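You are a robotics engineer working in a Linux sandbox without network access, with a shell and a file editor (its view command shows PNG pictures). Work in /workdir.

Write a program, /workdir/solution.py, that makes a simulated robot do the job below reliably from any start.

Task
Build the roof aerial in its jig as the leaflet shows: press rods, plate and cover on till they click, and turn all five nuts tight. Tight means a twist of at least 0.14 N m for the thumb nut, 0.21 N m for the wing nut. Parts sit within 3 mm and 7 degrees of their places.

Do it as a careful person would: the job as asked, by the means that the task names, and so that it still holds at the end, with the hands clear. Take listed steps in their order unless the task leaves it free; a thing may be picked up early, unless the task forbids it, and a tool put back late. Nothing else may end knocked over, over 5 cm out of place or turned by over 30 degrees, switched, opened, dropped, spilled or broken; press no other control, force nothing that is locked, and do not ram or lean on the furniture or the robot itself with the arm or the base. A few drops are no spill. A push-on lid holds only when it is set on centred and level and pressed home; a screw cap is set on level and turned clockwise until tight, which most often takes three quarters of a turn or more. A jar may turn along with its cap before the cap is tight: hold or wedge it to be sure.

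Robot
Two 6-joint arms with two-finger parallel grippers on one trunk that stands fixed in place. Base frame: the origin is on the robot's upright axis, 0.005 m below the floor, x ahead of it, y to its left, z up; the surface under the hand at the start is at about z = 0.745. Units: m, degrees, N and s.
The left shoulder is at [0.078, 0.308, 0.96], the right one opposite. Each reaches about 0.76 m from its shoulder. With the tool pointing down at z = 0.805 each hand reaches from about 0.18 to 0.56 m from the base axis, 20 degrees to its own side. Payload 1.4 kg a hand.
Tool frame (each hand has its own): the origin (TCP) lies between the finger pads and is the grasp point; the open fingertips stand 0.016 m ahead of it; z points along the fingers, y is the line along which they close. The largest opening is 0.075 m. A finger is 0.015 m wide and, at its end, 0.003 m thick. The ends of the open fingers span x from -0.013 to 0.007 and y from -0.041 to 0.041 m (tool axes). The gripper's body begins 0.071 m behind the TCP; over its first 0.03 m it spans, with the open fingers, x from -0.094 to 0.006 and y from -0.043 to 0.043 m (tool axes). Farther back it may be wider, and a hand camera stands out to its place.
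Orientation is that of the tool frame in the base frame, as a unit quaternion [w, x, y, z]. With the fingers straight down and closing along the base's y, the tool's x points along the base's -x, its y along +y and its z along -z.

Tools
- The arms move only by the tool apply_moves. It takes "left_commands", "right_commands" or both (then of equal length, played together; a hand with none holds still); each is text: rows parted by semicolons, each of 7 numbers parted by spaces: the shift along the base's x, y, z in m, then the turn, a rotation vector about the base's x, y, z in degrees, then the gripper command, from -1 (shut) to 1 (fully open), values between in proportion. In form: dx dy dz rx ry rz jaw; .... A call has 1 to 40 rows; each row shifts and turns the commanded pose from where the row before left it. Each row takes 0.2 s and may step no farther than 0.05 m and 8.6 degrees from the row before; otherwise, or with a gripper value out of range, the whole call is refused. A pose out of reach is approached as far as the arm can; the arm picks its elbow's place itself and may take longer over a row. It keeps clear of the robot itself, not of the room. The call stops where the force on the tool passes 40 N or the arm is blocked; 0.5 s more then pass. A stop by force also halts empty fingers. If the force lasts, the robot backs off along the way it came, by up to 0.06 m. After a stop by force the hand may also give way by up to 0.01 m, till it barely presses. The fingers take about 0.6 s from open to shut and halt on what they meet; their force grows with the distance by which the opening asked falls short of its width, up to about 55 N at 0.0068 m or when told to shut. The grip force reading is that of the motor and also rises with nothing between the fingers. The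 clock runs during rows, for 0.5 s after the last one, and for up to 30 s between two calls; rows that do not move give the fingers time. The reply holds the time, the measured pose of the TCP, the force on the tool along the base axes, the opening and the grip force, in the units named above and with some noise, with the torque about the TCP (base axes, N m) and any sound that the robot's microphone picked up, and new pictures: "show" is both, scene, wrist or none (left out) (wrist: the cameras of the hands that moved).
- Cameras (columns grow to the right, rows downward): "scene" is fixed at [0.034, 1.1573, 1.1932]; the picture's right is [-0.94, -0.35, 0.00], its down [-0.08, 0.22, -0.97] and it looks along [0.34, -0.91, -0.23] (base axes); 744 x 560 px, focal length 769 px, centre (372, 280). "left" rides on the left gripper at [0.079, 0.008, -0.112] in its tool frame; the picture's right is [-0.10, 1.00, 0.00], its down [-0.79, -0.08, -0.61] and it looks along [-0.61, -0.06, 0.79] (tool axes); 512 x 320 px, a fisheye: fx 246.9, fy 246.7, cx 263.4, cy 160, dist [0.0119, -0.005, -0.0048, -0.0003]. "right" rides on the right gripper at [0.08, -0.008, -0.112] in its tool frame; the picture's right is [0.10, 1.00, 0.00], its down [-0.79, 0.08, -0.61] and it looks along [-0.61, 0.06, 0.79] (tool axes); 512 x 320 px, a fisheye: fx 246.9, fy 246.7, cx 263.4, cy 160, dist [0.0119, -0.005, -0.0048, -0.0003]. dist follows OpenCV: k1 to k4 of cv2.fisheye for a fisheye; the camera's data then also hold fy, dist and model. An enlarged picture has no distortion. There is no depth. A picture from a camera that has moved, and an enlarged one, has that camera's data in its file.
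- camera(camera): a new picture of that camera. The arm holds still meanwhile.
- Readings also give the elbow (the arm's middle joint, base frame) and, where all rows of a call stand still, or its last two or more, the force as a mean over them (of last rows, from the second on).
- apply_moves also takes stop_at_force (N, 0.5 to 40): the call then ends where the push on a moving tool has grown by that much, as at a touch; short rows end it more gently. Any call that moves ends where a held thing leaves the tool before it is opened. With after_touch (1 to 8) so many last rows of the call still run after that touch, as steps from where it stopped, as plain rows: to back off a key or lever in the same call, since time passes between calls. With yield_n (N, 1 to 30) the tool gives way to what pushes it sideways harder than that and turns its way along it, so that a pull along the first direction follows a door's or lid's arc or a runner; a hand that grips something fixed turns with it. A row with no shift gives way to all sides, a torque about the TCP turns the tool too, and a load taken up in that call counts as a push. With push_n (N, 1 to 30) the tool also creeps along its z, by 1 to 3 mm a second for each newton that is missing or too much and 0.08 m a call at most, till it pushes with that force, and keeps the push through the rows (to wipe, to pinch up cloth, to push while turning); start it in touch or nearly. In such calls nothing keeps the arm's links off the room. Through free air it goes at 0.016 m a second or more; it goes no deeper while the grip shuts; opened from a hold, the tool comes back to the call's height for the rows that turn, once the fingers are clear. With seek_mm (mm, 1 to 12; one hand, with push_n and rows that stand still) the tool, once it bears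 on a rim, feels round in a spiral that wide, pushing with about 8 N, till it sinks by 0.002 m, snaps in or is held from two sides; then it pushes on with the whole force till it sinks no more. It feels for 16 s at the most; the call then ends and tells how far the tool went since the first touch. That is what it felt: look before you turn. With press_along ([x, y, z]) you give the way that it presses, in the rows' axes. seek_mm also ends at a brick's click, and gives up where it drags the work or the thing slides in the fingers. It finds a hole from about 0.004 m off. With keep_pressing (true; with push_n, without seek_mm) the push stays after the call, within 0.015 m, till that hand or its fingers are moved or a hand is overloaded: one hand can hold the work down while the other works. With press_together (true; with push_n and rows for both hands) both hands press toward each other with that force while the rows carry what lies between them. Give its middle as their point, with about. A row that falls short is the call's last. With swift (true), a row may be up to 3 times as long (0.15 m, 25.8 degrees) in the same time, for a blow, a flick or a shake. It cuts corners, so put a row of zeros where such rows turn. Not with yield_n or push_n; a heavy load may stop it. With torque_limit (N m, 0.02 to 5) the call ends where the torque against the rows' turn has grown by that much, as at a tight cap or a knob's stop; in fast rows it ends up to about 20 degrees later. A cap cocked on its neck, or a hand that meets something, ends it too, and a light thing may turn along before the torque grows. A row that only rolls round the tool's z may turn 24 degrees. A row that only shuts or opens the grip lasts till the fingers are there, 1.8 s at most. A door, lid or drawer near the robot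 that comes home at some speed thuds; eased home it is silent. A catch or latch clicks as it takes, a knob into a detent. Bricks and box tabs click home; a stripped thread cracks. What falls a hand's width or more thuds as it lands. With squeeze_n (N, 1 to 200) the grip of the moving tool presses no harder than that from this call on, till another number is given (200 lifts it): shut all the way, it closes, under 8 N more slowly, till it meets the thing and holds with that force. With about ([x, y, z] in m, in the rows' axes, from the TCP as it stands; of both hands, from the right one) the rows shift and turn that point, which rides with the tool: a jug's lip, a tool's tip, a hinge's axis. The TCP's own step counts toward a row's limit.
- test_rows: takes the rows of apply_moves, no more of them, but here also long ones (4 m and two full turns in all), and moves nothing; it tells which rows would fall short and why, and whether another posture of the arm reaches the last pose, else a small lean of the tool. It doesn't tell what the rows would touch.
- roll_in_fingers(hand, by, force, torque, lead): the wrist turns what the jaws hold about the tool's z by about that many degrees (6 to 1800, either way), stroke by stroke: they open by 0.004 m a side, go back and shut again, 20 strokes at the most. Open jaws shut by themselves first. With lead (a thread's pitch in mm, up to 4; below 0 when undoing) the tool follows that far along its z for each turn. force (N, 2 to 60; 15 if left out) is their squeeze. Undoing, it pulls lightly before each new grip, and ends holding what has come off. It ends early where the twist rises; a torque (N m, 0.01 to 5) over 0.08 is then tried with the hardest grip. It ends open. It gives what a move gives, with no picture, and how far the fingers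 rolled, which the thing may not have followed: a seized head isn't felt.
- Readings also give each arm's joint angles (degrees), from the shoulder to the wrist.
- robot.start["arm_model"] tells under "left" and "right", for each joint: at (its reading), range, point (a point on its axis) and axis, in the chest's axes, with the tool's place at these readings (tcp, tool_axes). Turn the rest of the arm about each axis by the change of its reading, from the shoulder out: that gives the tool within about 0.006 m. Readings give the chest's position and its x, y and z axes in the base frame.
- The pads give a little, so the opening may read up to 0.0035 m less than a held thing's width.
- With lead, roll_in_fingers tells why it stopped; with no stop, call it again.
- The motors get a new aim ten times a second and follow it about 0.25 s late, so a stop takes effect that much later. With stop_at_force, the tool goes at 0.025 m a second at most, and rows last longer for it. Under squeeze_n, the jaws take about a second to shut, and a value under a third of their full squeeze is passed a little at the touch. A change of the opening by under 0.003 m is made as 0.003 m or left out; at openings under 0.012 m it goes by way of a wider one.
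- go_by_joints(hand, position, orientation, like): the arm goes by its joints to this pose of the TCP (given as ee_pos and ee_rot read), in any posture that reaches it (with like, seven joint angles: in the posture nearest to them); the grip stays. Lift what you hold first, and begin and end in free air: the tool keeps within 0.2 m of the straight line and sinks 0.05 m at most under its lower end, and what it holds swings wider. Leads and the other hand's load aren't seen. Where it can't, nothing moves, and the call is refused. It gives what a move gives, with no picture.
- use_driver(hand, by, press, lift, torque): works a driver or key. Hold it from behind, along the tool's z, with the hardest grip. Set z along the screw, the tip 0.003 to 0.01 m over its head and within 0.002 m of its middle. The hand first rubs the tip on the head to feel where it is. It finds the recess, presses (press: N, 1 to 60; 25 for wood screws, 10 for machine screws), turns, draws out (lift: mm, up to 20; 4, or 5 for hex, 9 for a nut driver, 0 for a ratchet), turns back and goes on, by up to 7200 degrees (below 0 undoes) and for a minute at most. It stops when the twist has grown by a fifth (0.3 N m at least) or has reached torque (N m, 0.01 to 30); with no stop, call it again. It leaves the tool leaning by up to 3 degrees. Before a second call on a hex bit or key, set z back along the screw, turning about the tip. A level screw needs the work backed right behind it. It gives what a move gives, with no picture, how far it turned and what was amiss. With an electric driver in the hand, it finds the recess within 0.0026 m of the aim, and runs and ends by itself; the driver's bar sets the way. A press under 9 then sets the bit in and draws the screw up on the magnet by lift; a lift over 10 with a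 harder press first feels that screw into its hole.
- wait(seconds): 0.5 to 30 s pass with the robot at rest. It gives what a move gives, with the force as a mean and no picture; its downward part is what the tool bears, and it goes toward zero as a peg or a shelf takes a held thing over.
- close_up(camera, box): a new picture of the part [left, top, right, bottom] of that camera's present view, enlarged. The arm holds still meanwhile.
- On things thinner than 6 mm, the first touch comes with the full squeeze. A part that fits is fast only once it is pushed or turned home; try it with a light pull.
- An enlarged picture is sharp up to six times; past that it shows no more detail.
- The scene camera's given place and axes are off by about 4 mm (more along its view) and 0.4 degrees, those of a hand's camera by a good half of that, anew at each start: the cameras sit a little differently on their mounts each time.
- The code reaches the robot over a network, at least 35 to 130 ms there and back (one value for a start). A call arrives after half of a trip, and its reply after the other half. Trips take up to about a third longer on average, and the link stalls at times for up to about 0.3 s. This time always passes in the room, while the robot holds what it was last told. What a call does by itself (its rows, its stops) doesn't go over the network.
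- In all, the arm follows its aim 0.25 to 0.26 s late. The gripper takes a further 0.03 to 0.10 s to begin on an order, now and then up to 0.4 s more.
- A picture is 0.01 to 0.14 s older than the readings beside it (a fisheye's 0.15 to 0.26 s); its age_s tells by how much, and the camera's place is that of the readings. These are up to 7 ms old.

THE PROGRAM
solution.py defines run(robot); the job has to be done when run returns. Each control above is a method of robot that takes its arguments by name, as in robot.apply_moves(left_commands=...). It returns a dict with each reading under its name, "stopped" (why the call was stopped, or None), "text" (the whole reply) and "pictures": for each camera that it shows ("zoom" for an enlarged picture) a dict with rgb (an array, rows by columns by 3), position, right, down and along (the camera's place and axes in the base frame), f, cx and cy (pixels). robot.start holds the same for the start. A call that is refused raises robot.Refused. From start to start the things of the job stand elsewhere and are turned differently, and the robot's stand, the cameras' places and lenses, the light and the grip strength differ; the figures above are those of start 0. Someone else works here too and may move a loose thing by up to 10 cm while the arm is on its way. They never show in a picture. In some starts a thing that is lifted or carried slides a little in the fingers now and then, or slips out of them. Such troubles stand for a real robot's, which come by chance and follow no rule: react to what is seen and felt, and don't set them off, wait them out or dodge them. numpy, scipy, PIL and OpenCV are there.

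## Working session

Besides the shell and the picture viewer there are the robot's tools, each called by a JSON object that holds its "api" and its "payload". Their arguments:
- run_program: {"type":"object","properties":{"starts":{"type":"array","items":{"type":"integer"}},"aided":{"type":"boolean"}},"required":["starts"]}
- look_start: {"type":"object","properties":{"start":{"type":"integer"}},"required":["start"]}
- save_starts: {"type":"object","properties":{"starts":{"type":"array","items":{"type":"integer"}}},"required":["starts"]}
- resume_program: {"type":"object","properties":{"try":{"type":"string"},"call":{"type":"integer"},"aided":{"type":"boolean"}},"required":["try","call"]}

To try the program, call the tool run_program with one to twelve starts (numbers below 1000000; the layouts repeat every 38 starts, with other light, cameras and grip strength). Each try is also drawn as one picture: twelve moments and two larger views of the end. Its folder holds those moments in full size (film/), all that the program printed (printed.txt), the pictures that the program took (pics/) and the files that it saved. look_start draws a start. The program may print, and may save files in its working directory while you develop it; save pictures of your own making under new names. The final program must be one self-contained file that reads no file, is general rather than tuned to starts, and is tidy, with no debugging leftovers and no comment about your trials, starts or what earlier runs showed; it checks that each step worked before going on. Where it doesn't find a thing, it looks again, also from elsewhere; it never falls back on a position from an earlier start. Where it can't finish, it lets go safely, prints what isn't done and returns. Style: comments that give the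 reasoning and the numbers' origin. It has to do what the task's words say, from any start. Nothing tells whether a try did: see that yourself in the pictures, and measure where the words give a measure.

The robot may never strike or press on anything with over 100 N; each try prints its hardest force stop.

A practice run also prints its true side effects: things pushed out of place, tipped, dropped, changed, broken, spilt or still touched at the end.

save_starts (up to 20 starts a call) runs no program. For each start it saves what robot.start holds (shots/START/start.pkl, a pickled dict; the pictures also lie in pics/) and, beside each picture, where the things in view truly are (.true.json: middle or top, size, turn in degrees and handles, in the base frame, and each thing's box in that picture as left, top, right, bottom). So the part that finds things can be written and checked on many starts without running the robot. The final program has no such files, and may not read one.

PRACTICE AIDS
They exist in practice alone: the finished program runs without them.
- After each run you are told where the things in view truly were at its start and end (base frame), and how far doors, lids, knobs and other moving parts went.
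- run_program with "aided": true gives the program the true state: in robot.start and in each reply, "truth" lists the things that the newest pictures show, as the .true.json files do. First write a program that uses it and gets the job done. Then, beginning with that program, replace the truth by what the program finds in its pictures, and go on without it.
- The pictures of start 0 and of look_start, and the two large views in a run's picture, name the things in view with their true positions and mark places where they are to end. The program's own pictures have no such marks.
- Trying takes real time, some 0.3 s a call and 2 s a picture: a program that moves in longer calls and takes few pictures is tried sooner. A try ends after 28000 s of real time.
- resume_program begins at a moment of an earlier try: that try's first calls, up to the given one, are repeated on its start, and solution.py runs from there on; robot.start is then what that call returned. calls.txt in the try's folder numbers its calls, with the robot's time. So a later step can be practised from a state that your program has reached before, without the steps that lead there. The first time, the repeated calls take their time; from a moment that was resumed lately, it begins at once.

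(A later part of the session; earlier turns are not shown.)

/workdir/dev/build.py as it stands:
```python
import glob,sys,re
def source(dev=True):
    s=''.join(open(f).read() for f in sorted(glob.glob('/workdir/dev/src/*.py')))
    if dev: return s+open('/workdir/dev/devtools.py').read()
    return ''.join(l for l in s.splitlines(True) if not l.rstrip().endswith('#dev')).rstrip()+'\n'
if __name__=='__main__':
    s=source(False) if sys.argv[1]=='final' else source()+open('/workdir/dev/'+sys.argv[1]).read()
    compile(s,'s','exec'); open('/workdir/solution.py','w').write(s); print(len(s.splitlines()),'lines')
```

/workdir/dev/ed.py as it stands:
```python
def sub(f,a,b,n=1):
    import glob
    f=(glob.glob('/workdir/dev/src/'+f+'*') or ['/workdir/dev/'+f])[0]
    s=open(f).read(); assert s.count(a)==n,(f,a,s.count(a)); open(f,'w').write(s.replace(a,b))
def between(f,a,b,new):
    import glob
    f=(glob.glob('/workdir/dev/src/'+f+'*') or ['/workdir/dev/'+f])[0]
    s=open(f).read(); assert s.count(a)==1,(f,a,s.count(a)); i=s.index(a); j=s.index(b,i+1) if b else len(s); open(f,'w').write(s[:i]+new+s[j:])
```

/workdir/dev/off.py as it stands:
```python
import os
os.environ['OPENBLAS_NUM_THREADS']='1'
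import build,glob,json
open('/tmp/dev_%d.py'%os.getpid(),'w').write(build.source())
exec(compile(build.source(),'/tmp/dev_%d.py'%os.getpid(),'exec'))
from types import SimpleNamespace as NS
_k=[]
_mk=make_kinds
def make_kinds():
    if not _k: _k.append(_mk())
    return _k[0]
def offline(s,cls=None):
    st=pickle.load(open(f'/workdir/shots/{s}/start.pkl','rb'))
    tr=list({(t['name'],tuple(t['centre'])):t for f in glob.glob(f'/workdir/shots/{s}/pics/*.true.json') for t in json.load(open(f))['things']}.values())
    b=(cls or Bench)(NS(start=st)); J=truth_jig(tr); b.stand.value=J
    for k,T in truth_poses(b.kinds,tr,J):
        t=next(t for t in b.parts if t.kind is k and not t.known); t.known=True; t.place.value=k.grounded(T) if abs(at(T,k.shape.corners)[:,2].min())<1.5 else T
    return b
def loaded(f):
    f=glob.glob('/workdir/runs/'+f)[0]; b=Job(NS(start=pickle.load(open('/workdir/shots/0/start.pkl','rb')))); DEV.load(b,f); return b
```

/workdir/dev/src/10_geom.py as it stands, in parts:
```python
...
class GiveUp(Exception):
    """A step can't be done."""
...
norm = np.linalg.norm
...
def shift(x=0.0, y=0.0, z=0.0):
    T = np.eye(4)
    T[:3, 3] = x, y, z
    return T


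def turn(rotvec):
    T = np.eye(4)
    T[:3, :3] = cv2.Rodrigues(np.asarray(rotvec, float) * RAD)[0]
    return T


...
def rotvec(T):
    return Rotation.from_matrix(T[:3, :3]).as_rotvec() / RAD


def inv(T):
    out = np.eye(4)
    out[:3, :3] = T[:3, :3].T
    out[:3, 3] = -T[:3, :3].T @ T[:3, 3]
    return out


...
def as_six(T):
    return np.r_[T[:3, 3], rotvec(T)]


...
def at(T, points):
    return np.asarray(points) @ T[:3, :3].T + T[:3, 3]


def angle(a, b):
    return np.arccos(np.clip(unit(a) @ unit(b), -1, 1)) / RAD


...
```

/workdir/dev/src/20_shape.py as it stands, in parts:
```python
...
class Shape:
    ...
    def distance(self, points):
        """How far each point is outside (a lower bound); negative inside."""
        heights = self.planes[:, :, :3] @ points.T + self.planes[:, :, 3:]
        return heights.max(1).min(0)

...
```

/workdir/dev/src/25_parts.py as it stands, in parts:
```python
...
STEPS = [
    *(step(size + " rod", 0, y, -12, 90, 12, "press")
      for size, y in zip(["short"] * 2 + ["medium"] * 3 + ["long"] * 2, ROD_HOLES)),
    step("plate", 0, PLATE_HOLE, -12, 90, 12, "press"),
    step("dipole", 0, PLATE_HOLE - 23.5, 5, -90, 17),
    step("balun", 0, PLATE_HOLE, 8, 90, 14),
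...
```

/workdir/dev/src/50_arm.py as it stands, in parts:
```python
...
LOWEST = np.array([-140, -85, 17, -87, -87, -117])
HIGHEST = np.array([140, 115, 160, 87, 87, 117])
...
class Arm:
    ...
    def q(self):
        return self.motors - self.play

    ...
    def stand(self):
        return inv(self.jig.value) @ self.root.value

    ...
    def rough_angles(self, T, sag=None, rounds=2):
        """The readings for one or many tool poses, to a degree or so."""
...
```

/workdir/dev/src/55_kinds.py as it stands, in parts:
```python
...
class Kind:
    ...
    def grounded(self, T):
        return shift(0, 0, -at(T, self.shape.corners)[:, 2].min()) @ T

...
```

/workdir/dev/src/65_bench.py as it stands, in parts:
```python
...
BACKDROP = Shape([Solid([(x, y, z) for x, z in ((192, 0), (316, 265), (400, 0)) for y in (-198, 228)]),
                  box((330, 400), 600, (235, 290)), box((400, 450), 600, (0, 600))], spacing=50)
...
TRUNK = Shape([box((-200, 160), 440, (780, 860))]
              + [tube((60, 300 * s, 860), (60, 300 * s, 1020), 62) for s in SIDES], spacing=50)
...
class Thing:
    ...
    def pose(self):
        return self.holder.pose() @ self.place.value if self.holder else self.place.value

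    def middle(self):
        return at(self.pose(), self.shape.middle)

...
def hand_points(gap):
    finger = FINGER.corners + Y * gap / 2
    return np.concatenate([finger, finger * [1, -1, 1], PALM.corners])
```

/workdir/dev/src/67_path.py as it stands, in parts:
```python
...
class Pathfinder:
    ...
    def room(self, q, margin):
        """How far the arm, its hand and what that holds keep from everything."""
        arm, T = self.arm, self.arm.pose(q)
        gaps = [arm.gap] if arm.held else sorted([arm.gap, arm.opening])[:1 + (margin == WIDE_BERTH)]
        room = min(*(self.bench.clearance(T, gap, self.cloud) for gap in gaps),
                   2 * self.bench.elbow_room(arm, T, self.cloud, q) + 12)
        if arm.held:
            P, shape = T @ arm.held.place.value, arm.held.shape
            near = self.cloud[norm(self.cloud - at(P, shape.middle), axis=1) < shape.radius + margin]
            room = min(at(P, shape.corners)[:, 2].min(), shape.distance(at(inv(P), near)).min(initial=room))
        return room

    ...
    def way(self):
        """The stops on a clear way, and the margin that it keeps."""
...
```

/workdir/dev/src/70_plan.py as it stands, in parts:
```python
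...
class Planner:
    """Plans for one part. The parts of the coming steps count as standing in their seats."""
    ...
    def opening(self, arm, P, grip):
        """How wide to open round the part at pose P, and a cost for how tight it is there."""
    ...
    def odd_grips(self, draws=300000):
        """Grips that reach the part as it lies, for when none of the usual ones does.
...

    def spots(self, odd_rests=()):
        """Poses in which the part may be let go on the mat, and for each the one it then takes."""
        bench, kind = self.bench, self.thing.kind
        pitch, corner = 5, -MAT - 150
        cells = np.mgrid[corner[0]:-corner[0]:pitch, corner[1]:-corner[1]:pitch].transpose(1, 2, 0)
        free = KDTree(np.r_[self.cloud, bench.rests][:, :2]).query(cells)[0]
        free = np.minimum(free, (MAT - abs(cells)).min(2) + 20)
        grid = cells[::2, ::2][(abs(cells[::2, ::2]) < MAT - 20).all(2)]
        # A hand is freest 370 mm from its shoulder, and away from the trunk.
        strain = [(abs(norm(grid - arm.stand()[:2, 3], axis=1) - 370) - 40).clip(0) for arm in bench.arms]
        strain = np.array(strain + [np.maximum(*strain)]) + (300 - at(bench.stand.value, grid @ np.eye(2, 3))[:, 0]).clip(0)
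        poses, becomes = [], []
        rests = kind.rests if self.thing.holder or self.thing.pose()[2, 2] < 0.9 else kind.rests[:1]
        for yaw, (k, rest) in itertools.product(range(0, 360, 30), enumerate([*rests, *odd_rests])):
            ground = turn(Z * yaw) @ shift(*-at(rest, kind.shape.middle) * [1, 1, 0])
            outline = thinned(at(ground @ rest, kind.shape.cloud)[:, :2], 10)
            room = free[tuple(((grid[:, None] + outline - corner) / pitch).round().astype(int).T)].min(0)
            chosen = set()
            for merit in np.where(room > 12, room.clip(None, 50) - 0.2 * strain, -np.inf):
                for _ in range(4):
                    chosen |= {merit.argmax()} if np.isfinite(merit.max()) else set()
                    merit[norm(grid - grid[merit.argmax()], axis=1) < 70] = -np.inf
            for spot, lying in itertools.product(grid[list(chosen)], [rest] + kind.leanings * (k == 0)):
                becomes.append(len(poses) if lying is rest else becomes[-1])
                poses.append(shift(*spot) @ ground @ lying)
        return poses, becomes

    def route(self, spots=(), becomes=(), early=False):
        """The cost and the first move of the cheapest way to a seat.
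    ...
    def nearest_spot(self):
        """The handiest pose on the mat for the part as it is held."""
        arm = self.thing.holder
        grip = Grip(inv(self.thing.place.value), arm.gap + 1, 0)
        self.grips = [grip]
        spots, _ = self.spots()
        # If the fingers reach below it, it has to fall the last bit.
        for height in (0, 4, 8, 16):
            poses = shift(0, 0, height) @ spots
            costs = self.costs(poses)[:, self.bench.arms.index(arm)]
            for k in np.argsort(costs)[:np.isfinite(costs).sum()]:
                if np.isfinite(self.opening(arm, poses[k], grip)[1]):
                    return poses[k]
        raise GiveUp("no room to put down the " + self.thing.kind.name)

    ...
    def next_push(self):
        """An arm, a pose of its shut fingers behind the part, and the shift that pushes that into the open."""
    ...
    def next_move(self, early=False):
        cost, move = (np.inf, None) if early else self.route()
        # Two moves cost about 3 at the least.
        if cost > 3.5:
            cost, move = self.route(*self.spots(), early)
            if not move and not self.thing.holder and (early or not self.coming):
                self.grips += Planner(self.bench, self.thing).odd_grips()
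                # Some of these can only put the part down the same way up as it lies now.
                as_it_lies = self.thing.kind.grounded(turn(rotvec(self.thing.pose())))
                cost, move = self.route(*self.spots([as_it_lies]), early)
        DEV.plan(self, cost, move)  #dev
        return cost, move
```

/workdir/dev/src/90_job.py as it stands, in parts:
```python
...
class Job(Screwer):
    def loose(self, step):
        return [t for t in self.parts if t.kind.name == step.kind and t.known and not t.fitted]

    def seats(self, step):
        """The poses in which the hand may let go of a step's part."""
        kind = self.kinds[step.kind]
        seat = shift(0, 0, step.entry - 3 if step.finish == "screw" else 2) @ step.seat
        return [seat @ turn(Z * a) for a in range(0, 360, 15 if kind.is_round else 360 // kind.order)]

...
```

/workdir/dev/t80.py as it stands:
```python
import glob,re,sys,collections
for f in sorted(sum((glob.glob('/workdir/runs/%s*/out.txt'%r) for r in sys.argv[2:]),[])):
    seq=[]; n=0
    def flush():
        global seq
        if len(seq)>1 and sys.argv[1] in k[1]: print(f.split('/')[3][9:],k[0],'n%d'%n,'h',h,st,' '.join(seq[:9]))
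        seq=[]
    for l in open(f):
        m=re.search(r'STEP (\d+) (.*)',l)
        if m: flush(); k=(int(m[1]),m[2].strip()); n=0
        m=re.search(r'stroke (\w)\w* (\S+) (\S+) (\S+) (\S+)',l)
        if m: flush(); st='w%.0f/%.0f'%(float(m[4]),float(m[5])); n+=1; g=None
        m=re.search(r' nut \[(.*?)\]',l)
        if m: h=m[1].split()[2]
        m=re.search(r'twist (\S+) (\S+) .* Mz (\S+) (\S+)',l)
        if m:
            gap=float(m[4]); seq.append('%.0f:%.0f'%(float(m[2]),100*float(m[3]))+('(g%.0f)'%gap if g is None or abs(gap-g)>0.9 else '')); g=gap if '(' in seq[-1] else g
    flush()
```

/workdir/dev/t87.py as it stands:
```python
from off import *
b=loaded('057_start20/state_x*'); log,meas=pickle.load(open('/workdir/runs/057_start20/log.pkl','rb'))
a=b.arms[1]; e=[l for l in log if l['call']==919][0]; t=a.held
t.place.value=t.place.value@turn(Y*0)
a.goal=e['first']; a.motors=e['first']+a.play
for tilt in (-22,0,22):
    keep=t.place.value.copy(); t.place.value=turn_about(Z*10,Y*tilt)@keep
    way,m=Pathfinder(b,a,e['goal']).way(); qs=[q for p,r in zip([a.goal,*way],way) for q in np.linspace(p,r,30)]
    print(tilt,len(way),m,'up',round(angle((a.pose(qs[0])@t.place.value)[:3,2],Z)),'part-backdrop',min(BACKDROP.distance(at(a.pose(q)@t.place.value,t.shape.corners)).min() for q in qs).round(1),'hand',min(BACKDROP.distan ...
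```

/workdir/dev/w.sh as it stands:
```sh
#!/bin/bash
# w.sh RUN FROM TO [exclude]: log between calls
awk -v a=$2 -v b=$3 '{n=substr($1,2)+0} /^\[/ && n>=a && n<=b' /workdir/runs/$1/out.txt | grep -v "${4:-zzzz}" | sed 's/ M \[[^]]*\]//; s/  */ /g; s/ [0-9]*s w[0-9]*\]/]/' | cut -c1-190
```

```bash
cd /workdir/dev; cat > e.py <<'EOF'
from ed import *
sub('67','''            room = min(at(P, shape.corners)[:, 2].min(), shape.distance(at(inv(P), near)).min(initial=room))
''','''            corners = at(P, shape.corners)
            room = min(corners[:, 2].min(), shape.distance(at(inv(P), near)).min(initial=room),
                       BACKDROP.distance(corners).min() - 8, TRUNK.distance(at(self.bench.stand.value, corners)).min() - 8)
''')
between('70','''        spots, _ = self.spots()
        # If the fingers reach below it''','''        raise GiveUp("no room to put down''','''        usual, as_held = self.spots()[0], self.spots(as_it_is=True)[0]
        # If the fingers reach below it, it has to fall the last bit.
        for spots, height in itertools.product((usual, as_held), (0, 4, 8, 16)):
            poses = shift(0, 0, height) @ spots
            costs = self.costs(poses)[:, self.bench.arms.index(arm)]
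            for k in np.argsort(costs)[:np.isfinite(costs).sum()]:
                if np.isfinite(self.opening(arm, poses[k], grip)[1]):
                    return poses[k]
''')
sub('70','def spots(self, odd_rests=()):','def spots(self, as_it_is=False):')
sub('70','''        for yaw, (k, rest) in itertools.product(range(0, 360, 30), enumerate([*rests, *odd_rests])):
''','''        rests = rests + [kind.grounded(turn(rotvec(self.thing.pose())))] * as_it_is
        for yaw, (k, rest) in itertools.product(range(0, 360, 30), enumerate(rests)):
''')
sub('70','''                as_it_lies = self.thing.kind.grounded(turn(rotvec(self.thing.pose())))
                cost, move = self.route(*self.spots([as_it_lies]), early)
''','''                cost, move = self.route(*self.spots(as_it_is=True), early)
''')
EOF
python e.py; time python t87.py; ls /workdir/runs/057_start20/ | head -30; cat r11.py; cat r7.py
```

```text
-22 3 22 up 39 part-backdrop 41.3 hand 147.7
0 3 22 up 39 part-backdrop 41.3 hand 147.7
22 4 22 up 61 part-backdrop 35.5 hand 166.2
calls.txt
f0004_001_roughjig.jpg
f0005_002_jig.jpg
f0006_003_fingers.jpg
f0007_004_fingers.jpg
f0010_005_roughjig.jpg
f0011_006_jig.jpg
f0012_007_fingers.jpg
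f0013_008_fingers.jpg
f0016_009_jig.jpg
f0018_010_B22mediumrod.jpg
f0019_011_B80cover.jpg
f0020_012_B82plate.jpg
f0021_013_B78thumbnut.jpg
f0023_014_jig.jpg
f0025_015_B49thumbnut.jpg
f0027_016_jig.jpg
f0029_017_B79shortrod.jpg
f0030_018_B20mediumrod.jpg
f0031_019_B80balun.jpg
f0032_020_B80thumbnut.jpg
f0033_021_B37wingnut.jpg
f0035_022_jig.jpg
f0037_023_B77mediumrod.jpg
f0038_024_B77mediumrod.jpg
f0039_025_B71longrod.jpg
f0041_026_jig.jpg
f0043_027_B78longrod.jpg
f0044_028_B68shortrod.jpg
f0045_029_B75mediumrod.jpg
class Clumsy(Job):
    "Development only: lets go of each kind once on the way, to exercise the recovery."
    dropped=set()
    def insert(b,t,seat,step):
        if step.kind not in b.todrop: return Job.insert(b,t,seat,step)
        b.todrop.remove(step.kind); arm=t.holder; rng=np.random.default_rng(DEV.calls)
        for _ in range(300):
            P=shift(rng.uniform(-110,0),seat[1,3]+rng.uniform(-80,80),rng.uniform(85,110))@turn(level(rng.uniform(0,360))*rng.uniform(0,35))@turn(Z*rng.uniform(0,360))
            T=P@inv(t.place.value)
            if np.isfinite(b.reach_cost(arm,T)) and t.shape.distance(at(inv(P),b.cloud())).min()>15 and b.clearance(T,60,b.cloud())>10: break
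        DEV.say('DROP',step.kind,P[:3,3],angle(P[:3,2],Z))
        b.travel(arm,T); arm.jaws(arm.gap+8); arm.jaws(0)
        Job.insert(b,t,seat,step)
def run(robot):
    DEV.out=open('out.txt','w')
    import traceback,glob
    b=Clumsy(Spy(robot)); s=int(os.getcwd().split('start')[-1])
    C=eval(open('/workdir/dev/conf').read()); DEV.fast=True; b.todrop=C['drop'][s]
    try:
        b.find_jig(); b.search(); b.surveyed=True; DEV.check(b); DEV.save(b,'s')
        steps=[STEPS[k] for k in C['steps'][s]]
        for k in range(len(steps)):
            DEV.say('STEP',k,steps[k].kind); DEV.limit=time.time()+C.get('limit',1500)
            try: b.take_step(steps[k:])
            except (GiveUp,RuntimeError) as e:
                DEV.say('GiveUp',e); b.lost=None
                if steps[k].kind=='plate': raise
            DEV.save(b,'k%d'%k)
        DEV.say('FINISHED')
    except Exception: DEV.say(traceback.format_exc()); DEV.save(b,'x')
def run(robot):
    DEV.out=open('out.txt','w')
    import traceback,glob
    b=Job(Spy(robot))
    C=eval(open('/workdir/dev/conf').read())
    DEV.fast=C.get('fast',False)
    try:
        if robot.start['time_s']>1:
            DEV.load(b,glob.glob('/workdir/runs/'+C['state'])[0])
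            for a in b.arms: a.read(robot.start)
        else:
            b.find_jig(); b.search(); b.surveyed=True; DEV.check(b); DEV.save(b,'s')
        for k in range(sum(t.fitted for t in b.parts),C.get('last',20)):
            DEV.say('STEP',k,STEPS[k].kind); DEV.limit=time.time()+C.get('limit',1500)
            b.take_step(STEPS[k:])
            DEV.save(b,'k%d'%k)
        b.leave()
        DEV.say('FINISHED')
    except Exception: DEV.say(traceback.format_exc()); DEV.save(b,'x')
real	0m5.078s
user	0m4.917s
sys	0m0.091s
```

```bash
cd /workdir/dev; for r in 21 23; do grep -n "missed the nut" /workdir/runs/057_start$r/out.txt | cut -c1-60; done; python t83.py 057; python t80.py thumb 057
```

```text
764:[699 969s w1853] MISHAP the fingers missed the nut 
912:[899 1205s w2274] MISHAP the fingers missed the nut 
[3 0 0 0 0 0 0 0 0 2 2 1] 16
dz pct [-2.  -1.8 -0.9 -0.4  0.5  1.4  1.9]
rise in twist [-2.8 -1.8 -1.5 -0.6  1.4  3.   3.5]
20 10 n14 h 0.2 w22/10 6:-15(g20) 6:35 5:31
20 11 n15 h 0.2 w22/30 6:-12(g20) 6:30 6:40
21 10 n16 h 0.2 w22/10 34:-13(g20) 5:33 5:38
21 11 n13 h 0.2 w22/40 7:-17(g20) 6:33 6:34
22 10 n16 h 0.2 w22/10 62:-9(g20) 6:22 5:29 5:41
22 11 n15 h 0.1 w22/30 3:-2(g20) 6:32 6:47
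23 10 n15 h 0.1 w22/15 40:-11(g20) 6:24 5:34 5:40
23 11 n14 h 0.2 w22/30 8:-19(g20) 6:18 6:34 6:37
24 10 n15 h 0.1 w22/20 75:-14(g21) 5:28 6:22 7:1 6:24(g20)
24 10 n16 h 0.1 w22/20 2:-24(g20) 5:46
24 11 n13 h 0.1 w22/30 27:-19(g20) 6:30 5:36
25 10 n14 h 0.4 w22/10 71:-11(g20) 7:19 7:27 6:30
25 11 n17 h 0.2 w22/40 5:-22(g20) 6:30 6:38
26 10 n16 h 0.4 w22/10 72:-5(g20) 6:33 6:36
26 11 n14 h 0.2 w22/30 49:-27(g20) 6:35 5:40
27 10 n13 h 0.1 w22/10 65:-14(g20) 6:18 6:30 6:34
27 11 n15 h 0.1 w22/30 2:-13(g20) 6:36 6:48
```

```bash
cd /workdir/dev; ./w.sh 057_start21 686 712 "swing\|settle"; echo; ./w.sh 057_start23 886 912 "swing\|settle"
```

```text
[686] twist 210.0 210.0 [1.8 0.1 2.9] [3.5, 2.5, 1.7] Mz 0.05 19.9
[688] stroke right -320 210 22.4 10.0
[690] fit 316 r jig sc 0.4 len 62 d [-0.5 1.9 1. ] [ 0. 0. -0.1] sur None
[690] fit 317 r plate sc 0.64 len 341 d [0.6 3.6 2.3] [-0.1 1.2 -0.6] sur 4.51
[690] fit 318 r balun sc 0.72 len 139 d [ 1.8 -2.1 4. ] [ 0.5 0.9 -0.8] sur 4.99
[690] fit 319 r long rod sc 0.63 len 49 d [-1.8 0.1 0.5] [0.1 0.6 0.2] sur 3.57
[690] fit 320 r thumb nut sc 0.7 len 116 d [ 1.5 -0. -0.2] [0.1 0.3 1.6] sur 3.61
[690] nut [ 0.8 -0.1 2.9 -0.1 0.1 -135.6]
[696] down [4. 1.4 8.3] [-5.2, -2.8, 0.5]
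[699] MISHAP the fingers missed the nut 
[699] stroke right -320 210 22.4 10.0
[701] fit 321 r jig sc 0.68 len 62 d [-1.5 -0.1 1.9] [-0.1 0.1 -0.1] sur 1.94
[701] fit 322 r plate sc 0.78 len 392 d [ 1. -0.6 2. ] [ 0.1 -1. -0.1] sur 2.95
[701] fit 323 r balun sc 0.75 len 193 d [-0.2 -0.3 -0.2] [-0. -0.4 -0. ] sur 1.65
[701] fit 324 r thumb nut sc 0.75 len 152 d [ 0.9 -0.5 1.7] [-0. -0.2 -0.4] sur 1.59
[701] nut [ 0.2 0. 3.5 0. -0. -135.9]
[703] down [-0.4 -0.3 0.6] [-0.4, 0.0, -0.3]
[705] twist 210.0 209.87 [0.5 0. 2.5] [0.0, -0.4, 2.7] Mz 0.05 20.4
[707] stroke right -320 210 22.4 10.0
[709] fit 325 r jig sc 0.66 len 63 d [-1.5 1. 2.6] [0. 0.1 0. ] sur 2.21
[709] fit 326 r plate sc 0.77 len 375 d [ 0.9 -0.5 2.2] [ 0.1 -0.3 -0. ] sur 2.3
[709] fit 327 r balun sc 0.77 len 168 d [-0.1 -0.2 0.1] [ 0.1 -0.1 -0. ] sur 1.18
[709] fit 328 r thumb nut sc 0.74 len 153 d [ 0.5 -0.4 0.5] [ 0. -0.1 -1.1] sur 1.18
[709] nut [ 0.3 -0. 3. 0. -0.1 13.3]
[710] down [0.4 0. 1.1] [0.8, 0.4, -0.3]
[712] twist 210.0 210.08 [0.6 0. 2.7] [-2.7, 0.3, 0.3] Mz 0.05 20.4

[888] down [-0.1 -0.3 -1. ] [-0.5, -0.2, -0.3]
[890] twist 220.0 220.0 [ 0.5 -0.1 -0.4] [3.9, 1.7, 2.0] Mz 0.05 20.2
[892] stroke right -310 220 22.4 10.0
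[894] fit 379 r jig sc 0.57 len 85 d [ 2.3 2.9 -0.1] [ 0.1 -0.1 0.1] sur 2.81
[894] fit 380 r plate sc 0.78 len 424 d [0.4 0.1 1.8] [ 0.1 -0.1 1.1] sur 3.75
[894] fit 381 r balun sc 0.73 len 169 d [ 0.1 -0.2 0.1] [0.3 0.1 0.1] sur 1.23
[894] fit 382 r thumb nut sc 0.76 len 146 d [ 0.1 -0.1 0.4] [0.1 0.1 1.2] sur 0.92
[894] nut [ 0.6 -0.2 3.7 0.6 -0.1 83.5]
[896] down [-0.5 0.2 1. ] [-3.7, -3.3, -1.4]
[899] MISHAP the fingers missed the nut 
[899] stroke right -320 200 22.4 10.0
[901] fit 383 r jig sc 0.76 len 62 d [-0.4 -1.2 0.4] [-0.1 0. -0.2] sur 1.51
[901] fit 384 r plate sc 0.79 len 388 d [-0.1 0.2 -0.7] [-0.2 -0.1 -0.6] sur 2.35
[901] fit 385 r balun sc 0.78 len 189 d [-0. -0.5 -0.2] [ 0.1 -0. -0.2] sur 2.88
[901] fit 386 r thumb nut sc 0.75 len 151 d [ 1. -0.5 0.3] [ 0.1 0.1 -0.9] sur 1.38
[901] nut [ 0.3 0. 3. 0.1 0.1 83.1]
[905] down [0.9 0.1 1.6] [3.2, 2.2, -0.1]
[907] twist 200.0 200.62 [-0.1 0. -0.4] [0.7, 0.2, 0.1] Mz 0.02 20.4
[909] stroke right -320 200 22.4 10.0
[911] fit 387 r jig sc 0.76 len 63 d [-0.1 -0.9 0.3] [-0.1 0. -0.1] sur 0.89
[911] fit 388 r plate sc 0.79 len 390 d [-0.3 0.2 -1. ] [-0.4 -0. -0.4] sur 1.8
[911] fit 389 r balun sc 0.78 len 190 d [ 0. -0.5 -0.1] [ 0.1 0. -0.1] sur 2.76
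[911] fit 390 r thumb nut sc 0.73 len 150 d [ 0.4 -0.3 0.5] [0.1 0.1 0.7] sur 0.99
[911] nut [ 0.4 -0. 2.6 -0.1 0.2 -116.9]
```

```bash
cd /workdir/dev; grep -n "def grips" -A6 src/50_arm.py; n=$(grep "STEP 16" /workdir/runs/057_start26/out.txt | awk '{print substr($1,2)}'); ./w.sh 057_start26 $n 9999 "swing\|settle\|fit \|lift\|blob" | head -60
```

```text
317:    def grips(self, grip):
318-        """Whether the shut fingers are as far apart as they should be for a grip."""
319-        return EMPTY < self.gap < grip.width + 3 and (grip.squirms or self.gap > grip.width - 6)
320-
321-    def snap(self, frame=None):
322-        """A picture from the hand camera, enlarged to a frame if one is given."""
323-        if frame is None:
[1153] tight [ 0.5 -0.4 -0.1 0.6 0.4 4. ]
[1153] DONE wing nut [0.8 0.1 0.7]
[1153] STEP 16 saddle
[1153] plan saddle 15.27 right via [ 207.2 -309.3 0.1] -> [-115. -398. 0.1] up 0 0 w 36.41 tip [31.5 0.3 12. ] lean 44 44
[1160] gap 0.0 36.41 39.9
[1162] MISHAP the fingers missed it 
[1162] plan saddle 15.7 right via [ 206.3 -309.7 0.1] -> [ -65. -238. 0.] up 0 0 w 40.28 tip [27.8 8.3 6.7] lean 35 35
[1173] gap 0.0 40.28 40.3
[1175] MISHAP the fingers missed it 
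[1175] plan saddle 15.7 right via [ 211. -306.5 0.1] -> [ -95. -408. 0.1] up 0 0 w 36.41 tip [31.5 0.3 12. ] lean 44 44
[1183] gap 0.0 36.41 36.0
[1185] MISHAP the fingers missed it 
[1185] plan saddle 15.9 right via [ 216.1 -323.6 0.1] -> [ -95. -278. 0.] up 0 0 w 36.41 tip [31.5 0.3 12. ] lean 44 44
[1196] gap 0.0 36.41 40.6
[1198] MISHAP the fingers missed it 
[1198] plan saddle 16.08 right via [ 222.7 -323.8 0.3] -> [-115. -398. 0.] up 0 0 w 36.41 tip [31.5 0.3 12. ] lean 44 44
[1209] gap 0.0 36.41 39.1
[1211] MISHAP the fingers missed it 
[1211] plan saddle 16.02 right via [ 232.3 -321.5 0.5] -> [ -75. -238. 0.] up 0 0 w 42.07 tip [-24.5 -4.8 9.9] lean 42 42
[1221] gap 23.0 42.07 52.2
[1230] down [-0.4 -0.6 7.3 0.9 0.3 -0.3] F [-3.5, -1.6, 5.2] gap 23.0
[1233] plan saddle 1.09 right final [ -83.4 -247.4 23.7] -> [ -0.3 -228.1 48. ] up 6 0 w 24.0 tip [16. 0. 3.] lean 6 0
[1235] MISHAP it lies otherwise than it seemed 
[1235] plan saddle 4.51 right via [ -83.5 -221.1 51.7] -> [ -55. -238. 0.] up 66 0 w 24.0 tip [-17.5 0. 6.7] lean 18 50
[1237] MISHAP it lies otherwise than it seemed 
[1237] plan saddle 13.06 right via [ -59.1 -231.4 43.4] -> [ -55. -238. 43.2] up 119 70 w 24.0 tip [-20.3 0. 10.5] lean 11 50
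[1239] MISHAP it lies otherwise than it seemed 
[1239] plan saddle 1.76 right final [ -42. -212.3 -0. ] -> [ -0.3 -228.1 48. ] up 0 0 w 24.0 tip [-15.1 0. 3.1] lean 10 10
[1246] gap 23.5 24.0 52.3
[1250] !! apply_moves ['stopped in row 6 (right hand): the held thing left the tool; the commanded pose is now the measured one']
[1250] MISHAP it has slipped from the fingers 
[1251] MISHAP it has fallen 
[1251] aim right [ -35.8 -213.8 8. ] -0.21 [ 18.2 41.6 69. 65.8 2.3 -14. ] 0.0
[1256] aim right [ -64.6 -226.8 6.9] -0.13 [ 18.5 27.6 101.1 38.1 -0.2 -14.2] 0.0
[1260] made sure saddle True []
[1260] plan saddle 1.41 right final [ -64.6 -227.1 0. ] -> [ -0.3 -228.1 48. ] up 0 0 w 24.0 tip [-16. -0. 3.] lean 0 0
[1268] gap 23.3 24.0 53.1
[1274] seen [ 0.3 -1.2 31.8 -0.2 0.1 0. ] F [0.4, 0.4, -0.4] gap 23.3
[1277] sink 23 [-0.6 -0.2 27.4 -0.1 0. 0.1] F [-2.4, -0.6, 1.7] gap 23.3
[1280] seen [-0.8 -0.2 30.8 -0.2 0.1 0.1] F [-0.4, -0.1, -0.9] gap 23.3
[1286] sink 23 [-0.6 -0.2 22.5 -0.1 0. 0.2] F [0.4, -0.3, 0.0] gap 23.3
[1287] sink 1 [-0.1 -0.4 -0.1 -0. 0.1 0.1] F [0.9, 0.2, 2.3] gap 23.3
[1290] end [-0.3 -0.2 -0. 0.3 0.2 0.1]
[1290] DONE saddle [0.4 0. 0.4]
[1290] STEP 17 strap
[1290] plan strap 2.17 right final [ 141.4 -214. 9.8] -> [ -0.3 -228.1 62. ] up 1 0 w 25.61 tip [ 0. -2. 5.3] lean 17 16
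[1295] gap 24.7 25.61 52.7
[1302] seen [-3.2 0. 17.7 -0.1 0.3 0.2] F [-1.3, 0.1, -0.5] gap 24.7
[1308] sink 9 [-0.6 -1.7 6.7 -0.5 0. 0.1] F [-0.6, 0.6, -0.5] gap 24.7
[1309] sink 1 [-0.5 -1.5 -0.2 -0.5 0.1 0.1] F [0.3, -0.4, 1.4] gap 24.7
[1312] end [-0.3 -0.3 -0.2 -0.1 -0.2 0.2]
[1312] DONE strap [0.4 0.2 0.3]
[1312] STEP 18 wing nut
[1312] plan wing nut 4.0 right via [ 83.3 -262.7 6.7] -> [ -85. -218. 2.8] up 88 25 w 32.6 tip [ 0. -3.5 12. ] lean 28 35
[1312] plan wing nut 1.11 right final [-144.9 -266.2 0. ] -> [ -0.3 -194.1 71. ] up 0 0 w 32.6 tip [ 0. 0. 10.] lean 0 0
[1318] gap 31.8 32.6 53.2
[1324] seen [-0.5 0.9 14.4 -0. 0.1 -0.1] F [-2.5, 0.9, 0.1] gap 31.8
[1328] sink 6 [ 0.4 0.3 7.2 0.1 -0. -0.1] F [0.1, 0.3, 4.7] gap 31.8
[1331] end [ 0.1 0.1 7.4 -0.1 -0.1 -0.5]
[1331] stroke right -340 200 32.6 10.0
```

```bash
cd /workdir/dev; grep -n "saddle" /workdir/runs/057_start26/out.txt | head -8 | cut -c1-200; cat > t88.py <<'EOF'
from off import *
b=loaded('057_start26/state_k15*')
st=STEPS[16]; t=b.loose(st)[0]
print(as_six(t.pose()).round(1), at(b.stand.value,t.middle()).round(0), [a.stand()[:3,3].round() for a in b.arms])
p=Planner(b,t,b.seats(st))
P=t.pose()
for a in b.arms:
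    T=P@np.array([g.T for g in t.kind.grips]); q=a.rough_angles(T)
    room=(np.minimum(q-LOWEST,HIGHEST-q)-[5,5,17,2.5,2.5,2.5])
    ok=[k for k,g in enumerate(t.kind.grips) if at(T[k],hand_points(30))[:,2].min()>0]
    for k in sorted(ok,key=lambda k:-room[k].min())[:4]: print(a.side,k,q[k].round(),room[k].min().round(1),angle(T[k][:3,2],-Z).round())
t0=time.time()
try: arm,T,way=p.next_push(); print(arm.side,as_six(T).round(1),way.round(1),angle(T[:3,2],-Z))
except Mishap as e: print(e)
print(time.time()-t0)
gs=list(p.odd_grips()); print(len(gs)); 
for g in sorted(gs,key=lambda g:g.cost)[:10]: print(round(g.cost,1),round(g.width,1),g.squirms,at(g.T,Z*10).round(1),angle((P@g.T)[:3,2],-Z).round())
EOF
python t88.py; sed -n 1,60p src/50_arm.py
```

```text
69:[74 120s w343]  blob 46 [ 140. -175.] 18 None [('strap', 0.37, 342, 72, 0), ('saddle', 0.32, 338)]
78:[82 128s w368]  blob 50 [ 145. -216.] 51 None [('strap', 0.81, 466, 100, 0), ('saddle', 0.5, 465), ('balun', 0.43, 313)]
79:[83 128s w372]  blob 51 [ 239. -216.] 19 None [('saddle', 0.29, 398, 98, 5)]
83:[87 136s w377]  blob 53 [  78. -342.] 54 None [('saddle', 0.34, 465, 41, 24), ('dipole', 0.27, 370)]
84:[88 136s w380]  blob 54 [  87. -333.] 54 None [('saddle', 0.33, 465), ('dipole', 0.28, 356, 46, 1)]
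85:[89 136s w389]  blob 55 [ 212. -309.] 47 None [('saddle', 0.81, 442, 96, 0), ('strap', 0.53, 450), ('wing nut', 0.44, 181)]
93:[97 147s w428]  blob 61 [  15. -428.] 80 None [('reflector', 0.76, 636, 98, 0), ('balun', 0.46, 317), ('saddle', 0.42, 465)]
110:[97 147s w428] part saddle (array([ 206.7, -308.9,    6.9]), 'z0 -0.1 tilt 0 yaw -172')
[ 207.2 -309.3    0.1   -0.2   -0.2   98. ] [ 704. -242.  752.] [array([-390.,  286.,  213.]), array([-436., -314.,  217.])]
left 15 [-38.  88.  13.  56. -19. -34.] -20.7 30.0
left 16 [-40.  88.  13.  65. -13. -35.] -20.7 20.0
left 17 [-41.  88.  13.  73.  -7. -35.] -20.7 10.0
left 18 [-42.  88.  13.  80.  -1. -34.] -20.7 0.0
right 15 [  8.  86.  13.  74. -28. -85.] -20.5 30.0
right 16 [  5.  86.  13.  74. -18. -82.] -20.5 20.0
right 17 [  2.  86.  13.  75.  -8. -80.] -20.5 10.0
right 18 [ -1.  86.  13.  77.   2. -77.] -20.5 0.0
no finger reaches it
0.1120290756225586
8
10.3 40.3 True [28.3 11.7 11.6] 35.0
10.6 29.2 True [15.   0.3 15.2] 48.0
10.7 31.7 True [-38.3   0.1  14. ] 43.0
10.9 39.9 True [-34.5  -5.   10.6] 45.0
10.9 36.4 True [30.1  4.2 16.3] 44.0
11.2 36.4 True [34.2  2.1 13.2] 33.0
11.9 26.1 True [-39.2   1.4  13.8] 32.0
12.9 25.8 True [-43.4  -1.8  14.6] 38.0
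# ----------------------------------------------------------------------------
# The arms
# ----------------------------------------------------------------------------

# Each joint's place on the link before it and its axis, from robot.start["arm_model"].
LINKS = [((0, 0, 0), Z), ((20, 0, 0), Y), ((0, 0, 264), Y),
         ((-60, 0, 245), Y), ((0, 0, 74), -X), ((0, 0, 0), -Z)]
WRIST_TO_TCP = np.array([44, 0, 166.3])
# The joints' ranges less a little; the elbow is straight at 13.8 degrees.
LOWEST = np.array([-140, -85, 17, -87, -87, -117])
HIGHEST = np.array([140, 115, 160, 87, 87, 117])
# N m for each degree by which a joint is kept from its aim, from pressing on the mat.
STIFFNESS = np.array([80, 80, 80, 10, 10, 10]) * RAD
# The play by which a link trails its motor, and the links' masses (link, kg, place);
# both from fitting the camera's true poses to the readings.
BACKLASH = np.array([0.155, 0.02, 0.02, 0.02, 0.05, 0.05])
MASSES = [(1, 1.3, (0, 0, 130)), (2, 0.9, (-50, 0, 120)), (3, 0.45, (0, 0, 55)),
          (4, 0.36, (0, 0, 0)), (5, 0.7, (0, 0, 70))]
# By how much friction keeps an unloaded joint from its aim, from the readings at rest.
DEAD_BAND = np.array([0.39, 0.42, 0.35, 0.5, 0.58, 0.6])
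# A joint's miss that isn't worth a move, as each move comes with noise of its own.
NEAR_ENOUGH = np.array([0.04, 0.04, 0.04, 0.1, 0.12, 0.2])
# What that fit leaves unexplained at the tool.
SLACK = about(0.5, 0.1)

WIDEST = 75
EMPTY = 1  # a narrower gap holds nothing: a nut's wing, the thinnest thing here, reads 2
FINGERTIP = 16


def finger_piece(*sections):
    return Solid([(x, y, z) for z, back, thick in sections for x in (back, 6.5) for y in (0, thick)])


# The finger on the tool's +y side when shut: a blade that grows to a wide root.
FINGER = Shape([finger_piece((16, -5, 2.4), (0, -18, 5), (-12, -29, 7)),
                finger_piece((-12, -29, 7), (-42, -61, 16.5), (-55, -75, 20.5), (-68, -75, 20.5)),
                finger_piece((-42, -61, 16.5), (-53, -94.5, 20), (-68, -94.5, 20))], spacing=8)
# The gripper's body, the wrist, the camera's stalk and the camera.
PALM = Shape([box((-94.5, 6.5), 43, (-88, -63)), tube((-44, 0, -88), (-44, 0, -195), 31),
              box((-20, 80), 13, (-129, -115)), box((71, 105), 22, (-139, -105))], spacing=8)


def links(q):
    """The poses of the six links and of the tool, from the shoulder."""
    poses = [np.eye(4)]
    for (place, axis), a in zip(LINKS, q):
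        poses.append(poses[-1] @ shift(*place) @ turn(axis * a))
    return poses[1:] + [poses[-1] @ shift(*WRIST_TO_TCP)]


def jacobian(q):
    """The tool's nudge, in its own axes, for one degree of each joint."""
    *poses, tool = links(q)
    return np.array([carry(inv(tool) @ T)[:, 3:] @ axis for T, (_, axis) in zip(poses, LINKS)]).T


def gravity(q):
    """The torque (N m) that the arm's weight puts on each joint."""
    poses = np.array(links(q)[:6])
```

{"api": "save_starts", "payload": {"starts": [26,64]}}

```text
shots/26: start.pkl, pics/000_scene.true.json, pics/000_right.true.json, pics/000_left.true.json
shots/64: start.pkl, pics/000_scene.true.json, pics/000_right.true.json, pics/000_left.true.json
```

```bash
cd /workdir/dev; cat > t89.py <<'EOF'
from off import *
import sys
rows=[]
for d in sorted(glob.glob('/workdir/shots/*'),key=lambda d:int(d.split('/')[-1])):
    s=int(d.split('/')[-1])
    try: b=offline(s)
    except Exception as e: print(s,e); continue
    far=sorted(((min(norm((t.middle()-a.stand()[:3,3])[:2]) for a in b.arms),t.kind.name,t.middle().round()) for t in b.parts if t.known),key=lambda r:-r[0])[:2]
    print(s,sum(t.known for t in b.parts),b.stand.value[:2,3].round(),[(round(r[0]),r[1],r[2][:2].tolist()) for r in far])
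EOF
python t89.py
```

```text
0 16 [ 486. -135.] [(679, 'short rod', [216.0, 291.0]), (612, 'balun', [136.0, 239.0])]
1 16 [468. -62.] [(600, 'thumb nut', [145.0, 95.0]), (572, 'strap', [143.0, -216.0])]
2 16 [472. -44.] [(637, 'short rod', [214.0, 327.0]), (598, 'thumb nut', [119.0, 79.0])]
3 16 [386.  65.] [(491, 'thumb nut', [104.0, -1.0]), (490, 'strap', [142.0, -215.0])]
4 16 [ 364. -112.] [(491, 'balun', [136.0, 239.0]), (475, 'long rod', [139.0, 459.0])]
5 16 [ 385. -105.] [(571, 'long rod', [208.0, 315.0]), (545, 'thumb nut', [135.0, 146.0])]
6 16 [529. -79.] [(667, 'medium rod', [221.0, 300.0]), (629, 'strap', [142.0, -215.0])]
7 16 [359.  68.] [(496, 'strap', [142.0, -216.0]), (486, 'long rod', [213.0, 338.0])]
8 16 [ 521. -102.] [(648, 'balun', [136.0, 239.0]), (593, 'long rod', [86.0, 416.0])]
9 16 [444.  21.] [(542, 'strap', [142.0, -216.0]), (515, 'balun', [136.0, 239.0])]
10 16 [414. -84.] [(581, 'saddle', [203.0, -303.0]), (510, 'strap', [142.0, -216.0])]
11 16 [398.  -4.] [(565, 'medium rod', [210.0, 334.0]), (531, 'thumb nut', [129.0, -33.0])]
12 16 [433.  84.] [(583, 'long rod', [217.0, 340.0]), (558, 'strap', [142.0, -216.0])]
13 16 [406. -83.] [(568, 'long rod', [211.0, 344.0]), (553, 'saddle', [209.0, -297.0])]
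14 16 [378.  81.] [(535, 'long rod', [153.0, 498.0]), (499, 'short rod', [185.0, 296.0])]
15 16 [509.  24.] [(655, 'short rod', [203.0, 292.0]), (599, 'strap', [142.0, -215.0])]
16 16 [406. -32.] [(517, 'short rod', [204.0, 306.0]), (515, 'strap', [141.0, -216.0])]
17 16 [389. -95.] [(527, 'thumb nut', [136.0, 153.0]), (512, 'medium rod', [172.0, 461.0])]
18 16 [521.  14.] [(674, 'long rod', [157.0, 479.0]), (646, 'thumb nut', [135.0, 54.0])]
19 16 [476.   6.] [(592, 'short rod', [205.0, 314.0]), (587, 'strap', [142.0, -215.0])]
26 16 [472.  52.] [(645, 'saddle', [206.0, -311.0]), (599, 'medium rod', [207.0, 307.0])]
38 16 [ 486. -135.] [(679, 'short rod', [216.0, 291.0]), (612, 'balun', [136.0, 239.0])]
39 16 [468. -62.] [(600, 'thumb nut', [145.0, 95.0]), (572, 'strap', [143.0, -216.0])]
40 16 [472. -44.] [(637, 'short rod', [214.0, 327.0]), (598, 'thumb nut', [119.0, 79.0])]
41 16 [386.  65.] [(491, 'thumb nut', [104.0, -1.0]), (490, 'strap', [142.0, -216.0])]
42 16 [ 464. -119.] [(588, 'balun', [136.0, 239.0]), (575, 'long rod', [139.0, 459.0])]
43 16 [ 385. -105.] [(571, 'long rod', [208.0, 315.0]), (545, 'thumb nut', [135.0, 146.0])]
44 16 [ 301. -220.] [(676, 'long rod', [128.0, 440.0]), (626, 'medium rod', [221.0, 300.0])]
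45 16 [476. -69.] [(585, 'long rod', [211.0, 339.0]), (585, 'strap', [142.0, -216.0])]
46 16 [ 521. -102.] [(648, 'balun', [136.0, 239.0]), (593, 'long rod', [86.0, 416.0])]
47 16 [444.  21.] [(542, 'strap', [142.0, -216.0]), (515, 'balun', [136.0, 239.0])]
48 16 [414. -84.] [(581, 'saddle', [203.0, -303.0]), (510, 'strap', [142.0, -216.0])]
49 16 [450.  43.] [(622, 'medium rod', [210.0, 335.0]), (597, 'thumb nut', [130.0, -33.0])]
50 16 [433.  84.] [(583, 'long rod', [217.0, 340.0]), (558, 'strap', [142.0, -216.0])]
51 16 [406. -83.] [(568, 'long rod', [211.0, 344.0]), (553, 'saddle', [209.0, -297.0])]
52 16 [378.  81.] [(534, 'long rod', [153.0, 498.0]), (499, 'short rod', [185.0, 296.0])]
53 16 [509.  24.] [(655, 'short rod', [203.0, 292.0]), (599, 'strap', [142.0, -215.0])]
54 16 [351.  12.] [(469, 'strap', [141.0, -216.0]), (464, 'short rod', [204.0, 306.0])]
55 16 [389. -95.] [(527, 'thumb nut', [136.0, 153.0]), (512, 'medium rod', [172.0, 461.0])]
56 16 [521.  14.] [(674, 'long rod', [157.0, 479.0]), (646, 'thumb nut', [135.0, 54.0])]
57 16 [476.   6.] [(592, 'short rod', [205.0, 314.0]), (587, 'strap', [142.0, -215.0])]
64 16 [472.  52.] [(645, 'saddle', [206.0, -311.0]), (599, 'medium rod', [207.0, 307.0])]
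76 16 [ 486. -135.] [(679, 'short rod', [216.0, 291.0]), (612, 'balun', [136.0, 239.0])]
77 16 [468. -62.] [(600, 'thumb nut', [145.0, 95.0]), (572, 'strap', [143.0, -216.0])]
78 16 [472. -44.] [(637, 'short rod', [214.0, 327.0]), (598, 'thumb nut', [119.0, 79.0])]
79 16 [386.  65.] [(491, 'thumb nut', [104.0, -1.0]), (490, 'strap', [142.0, -215.0])]
80 16 [ 364. -112.] [(491, 'balun', [136.0, 239.0]), (475, 'long rod', [139.0, 459.0])]
81 16 [494. -14.] [(669, 'long rod', [208.0, 316.0]), (609, 'thumb nut', [136.0, 146.0])]
82 16 [429. -87.] [(568, 'medium rod', [221.0, 300.0]), (530, 'strap', [142.0, -216.0])]
83 16 [359.  68.] [(496, 'strap', [142.0, -216.0]), (486, 'long rod', [213.0, 338.0])]
84 16 [ 521. -102.] [(648, 'balun', [136.0, 239.0]), (593, 'long rod', [86.0, 416.0])]
85 16 [444.  21.] [(542, 'strap', [142.0, -216.0]), (515, 'balun', [136.0, 239.0])]
86 16 [414. -84.] [(581, 'saddle', [203.0, -303.0]), (510, 'strap', [142.0, -216.0])]
87 16 [398.  -5.] [(565, 'medium rod', [210.0, 335.0]), (531, 'thumb nut', [129.0, -32.0])]
88 16 [433.  84.] [(583, 'long rod', [217.0, 340.0]), (558, 'strap', [142.0, -216.0])]
89 16 [406. -83.] [(568, 'long rod', [211.0, 344.0]), (553, 'saddle', [209.0, -297.0])]
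90 16 [378.  81.] [(534, 'long rod', [153.0, 498.0]), (499, 'short rod', [185.0, 296.0])]
91 16 [509.  24.] [(655, 'short rod', [203.0, 292.0]), (599, 'strap', [142.0, -215.0])]
92 16 [505. -22.] [(616, 'short rod', [204.0, 306.0]), (615, 'strap', [142.0, -216.0])]
93 16 [389. -95.] [(527, 'thumb nut', [136.0, 153.0]), (512, 'medium rod', [172.0, 461.0])]
94 16 [521.  14.] [(674, 'long rod', [157.0, 479.0]), (646, 'thumb nut', [135.0, 54.0])]
95 16 [476.   6.] [(591, 'short rod', [204.0, 314.0]), (587, 'strap', [142.0, -215.0])]
114 16 [ 486. -135.] [(679, 'short rod', [216.0, 291.0]), (612, 'balun', [136.0, 239.0])]
115 16 [468. -62.] [(600, 'thumb nut', [145.0, 95.0]), (572, 'strap', [143.0, -216.0])]
116 16 [472. -44.] [(637, 'short rod', [214.0, 327.0]), (598, 'thumb nut', [119.0, 79.0])]
117 16 [386.  65.] [(491, 'thumb nut', [104.0, -1.0]), (490, 'strap', [142.0, -216.0])]
118 16 [ 364. -112.] [(491, 'balun', [136.0, 239.0]), (475, 'long rod', [139.0, 459.0])]
119 16 [ 385. -105.] [(571, 'long rod', [208.0, 315.0]), (545, 'thumb nut', [135.0, 146.0])]
120 16 [429. -87.] [(568, 'medium rod', [221.0, 300.0]), (530, 'strap', [142.0, -216.0])]
121 16 [476. -69.] [(585, 'long rod', [211.0, 339.0]), (585, 'strap', [142.0, -216.0])]
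122 16 [ 521. -102.] [(648, 'balun', [136.0, 239.0]), (593, 'long rod', [86.0, 416.0])]
123 16 [444.  21.] [(542, 'strap', [142.0, -216.0]), (515, 'balun', [136.0, 239.0])]
124 16 [414. -84.] [(581, 'saddle', [203.0, -303.0]), (510, 'strap', [142.0, -216.0])]
125 16 [398.  -5.] [(565, 'medium rod', [210.0, 335.0]), (531, 'thumb nut', [129.0, -32.0])]
126 16 [433.  84.] [(583, 'long rod', [217.0, 340.0]), (558, 'strap', [142.0, -216.0])]
127 16 [406. -83.] [(568, 'long rod', [211.0, 344.0]), (553, 'saddle', [209.0, -297.0])]
128 16 [378.  81.] [(534, 'long rod', [153.0, 498.0]), (499, 'short rod', [185.0, 296.0])]
129 16 [509.  24.] [(655, 'short rod', [203.0, 292.0]), (599, 'strap', [142.0, -215.0])]
130 16 [406. -32.] [(517, 'short rod', [204.0, 306.0]), (515, 'strap', [141.0, -216.0])]
131 16 [389. -95.] [(527, 'thumb nut', [136.0, 153.0]), (512, 'medium rod', [172.0, 461.0])]
132 16 [521.  14.] [(674, 'long rod', [157.0, 479.0]), (646, 'thumb nut', [135.0, 54.0])]
133 16 [476.   6.] [(591, 'short rod', [204.0, 314.0]), (587, 'strap', [142.0, -215.0])]
158 16 [429. -87.] [(568, 'medium rod', [221.0, 300.0]), (530, 'strap', [142.0, -216.0])]
380000 16 [ 486. -135.] [(679, 'short rod', [216.0, 291.0]), (612, 'balun', [136.0, 239.0])]
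380001 16 [468. -62.] [(600, 'thumb nut', [145.0, 95.0]), (572, 'strap', [143.0, -216.0])]
380002 16 [472. -44.] [(637, 'short rod', [214.0, 327.0]), (598, 'thumb nut', [119.0, 79.0])]
380003 16 [386.  65.] [(491, 'thumb nut', [104.0, -1.0]), (490, 'strap', [142.0, -216.0])]
380004 16 [ 364. -112.] [(491, 'balun', [136.0, 239.0]), (475, 'long rod', [139.0, 459.0])]
380005 16 [ 385. -105.] [(571, 'long rod', [208.0, 315.0]), (545, 'thumb nut', [135.0, 146.0])]
380006 16 [429. -87.] [(568, 'medium rod', [221.0, 300.0]), (530, 'strap', [142.0, -216.0])]
380007 16 [359.  68.] [(496, 'strap', [142.0, -216.0]), (486, 'long rod', [213.0, 338.0])]
380008 16 [ 521. -102.] [(648, 'balun', [136.0, 239.0]), (593, 'long rod', [86.0, 416.0])]
380009 16 [444.  21.] [(542, 'strap', [142.0, -216.0]), (515, 'balun', [136.0, 239.0])]
380010 16 [414. -84.] [(581, 'saddle', [203.0, -303.0]), (510, 'strap', [142.0, -216.0])]
380011 16 [398.  -5.] [(565, 'medium rod', [210.0, 335.0]), (531, 'thumb nut', [129.0, -32.0])]
380012 16 [433.  84.] [(583, 'long rod', [217.0, 340.0]), (558, 'strap', [142.0, -216.0])]
380013 16 [406. -83.] [(568, 'long rod', [211.0, 344.0]), (553, 'saddle', [209.0, -297.0])]
380014 16 [378.  81.] [(535, 'long rod', [153.0, 498.0]), (499, 'short rod', [185.0, 296.0])]
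380015 16 [509.  24.] [(655, 'short rod', [203.0, 292.0]), (599, 'strap', [142.0, -215.0])]
380016 16 [406. -32.] [(517, 'short rod', [204.0, 306.0]), (515, 'strap', [141.0, -216.0])]
380017 16 [389. -95.] [(527, 'thumb nut', [136.0, 153.0]), (512, 'medium rod', [172.0, 461.0])]
380018 16 [521.  14.] [(674, 'long rod', [157.0, 479.0]), (646, 'thumb nut', [135.0, 54.0])]
380019 16 [476.   6.] [(592, 'short rod', [205.0, 314.0]), (587, 'strap', [142.0, -215.0])]
```

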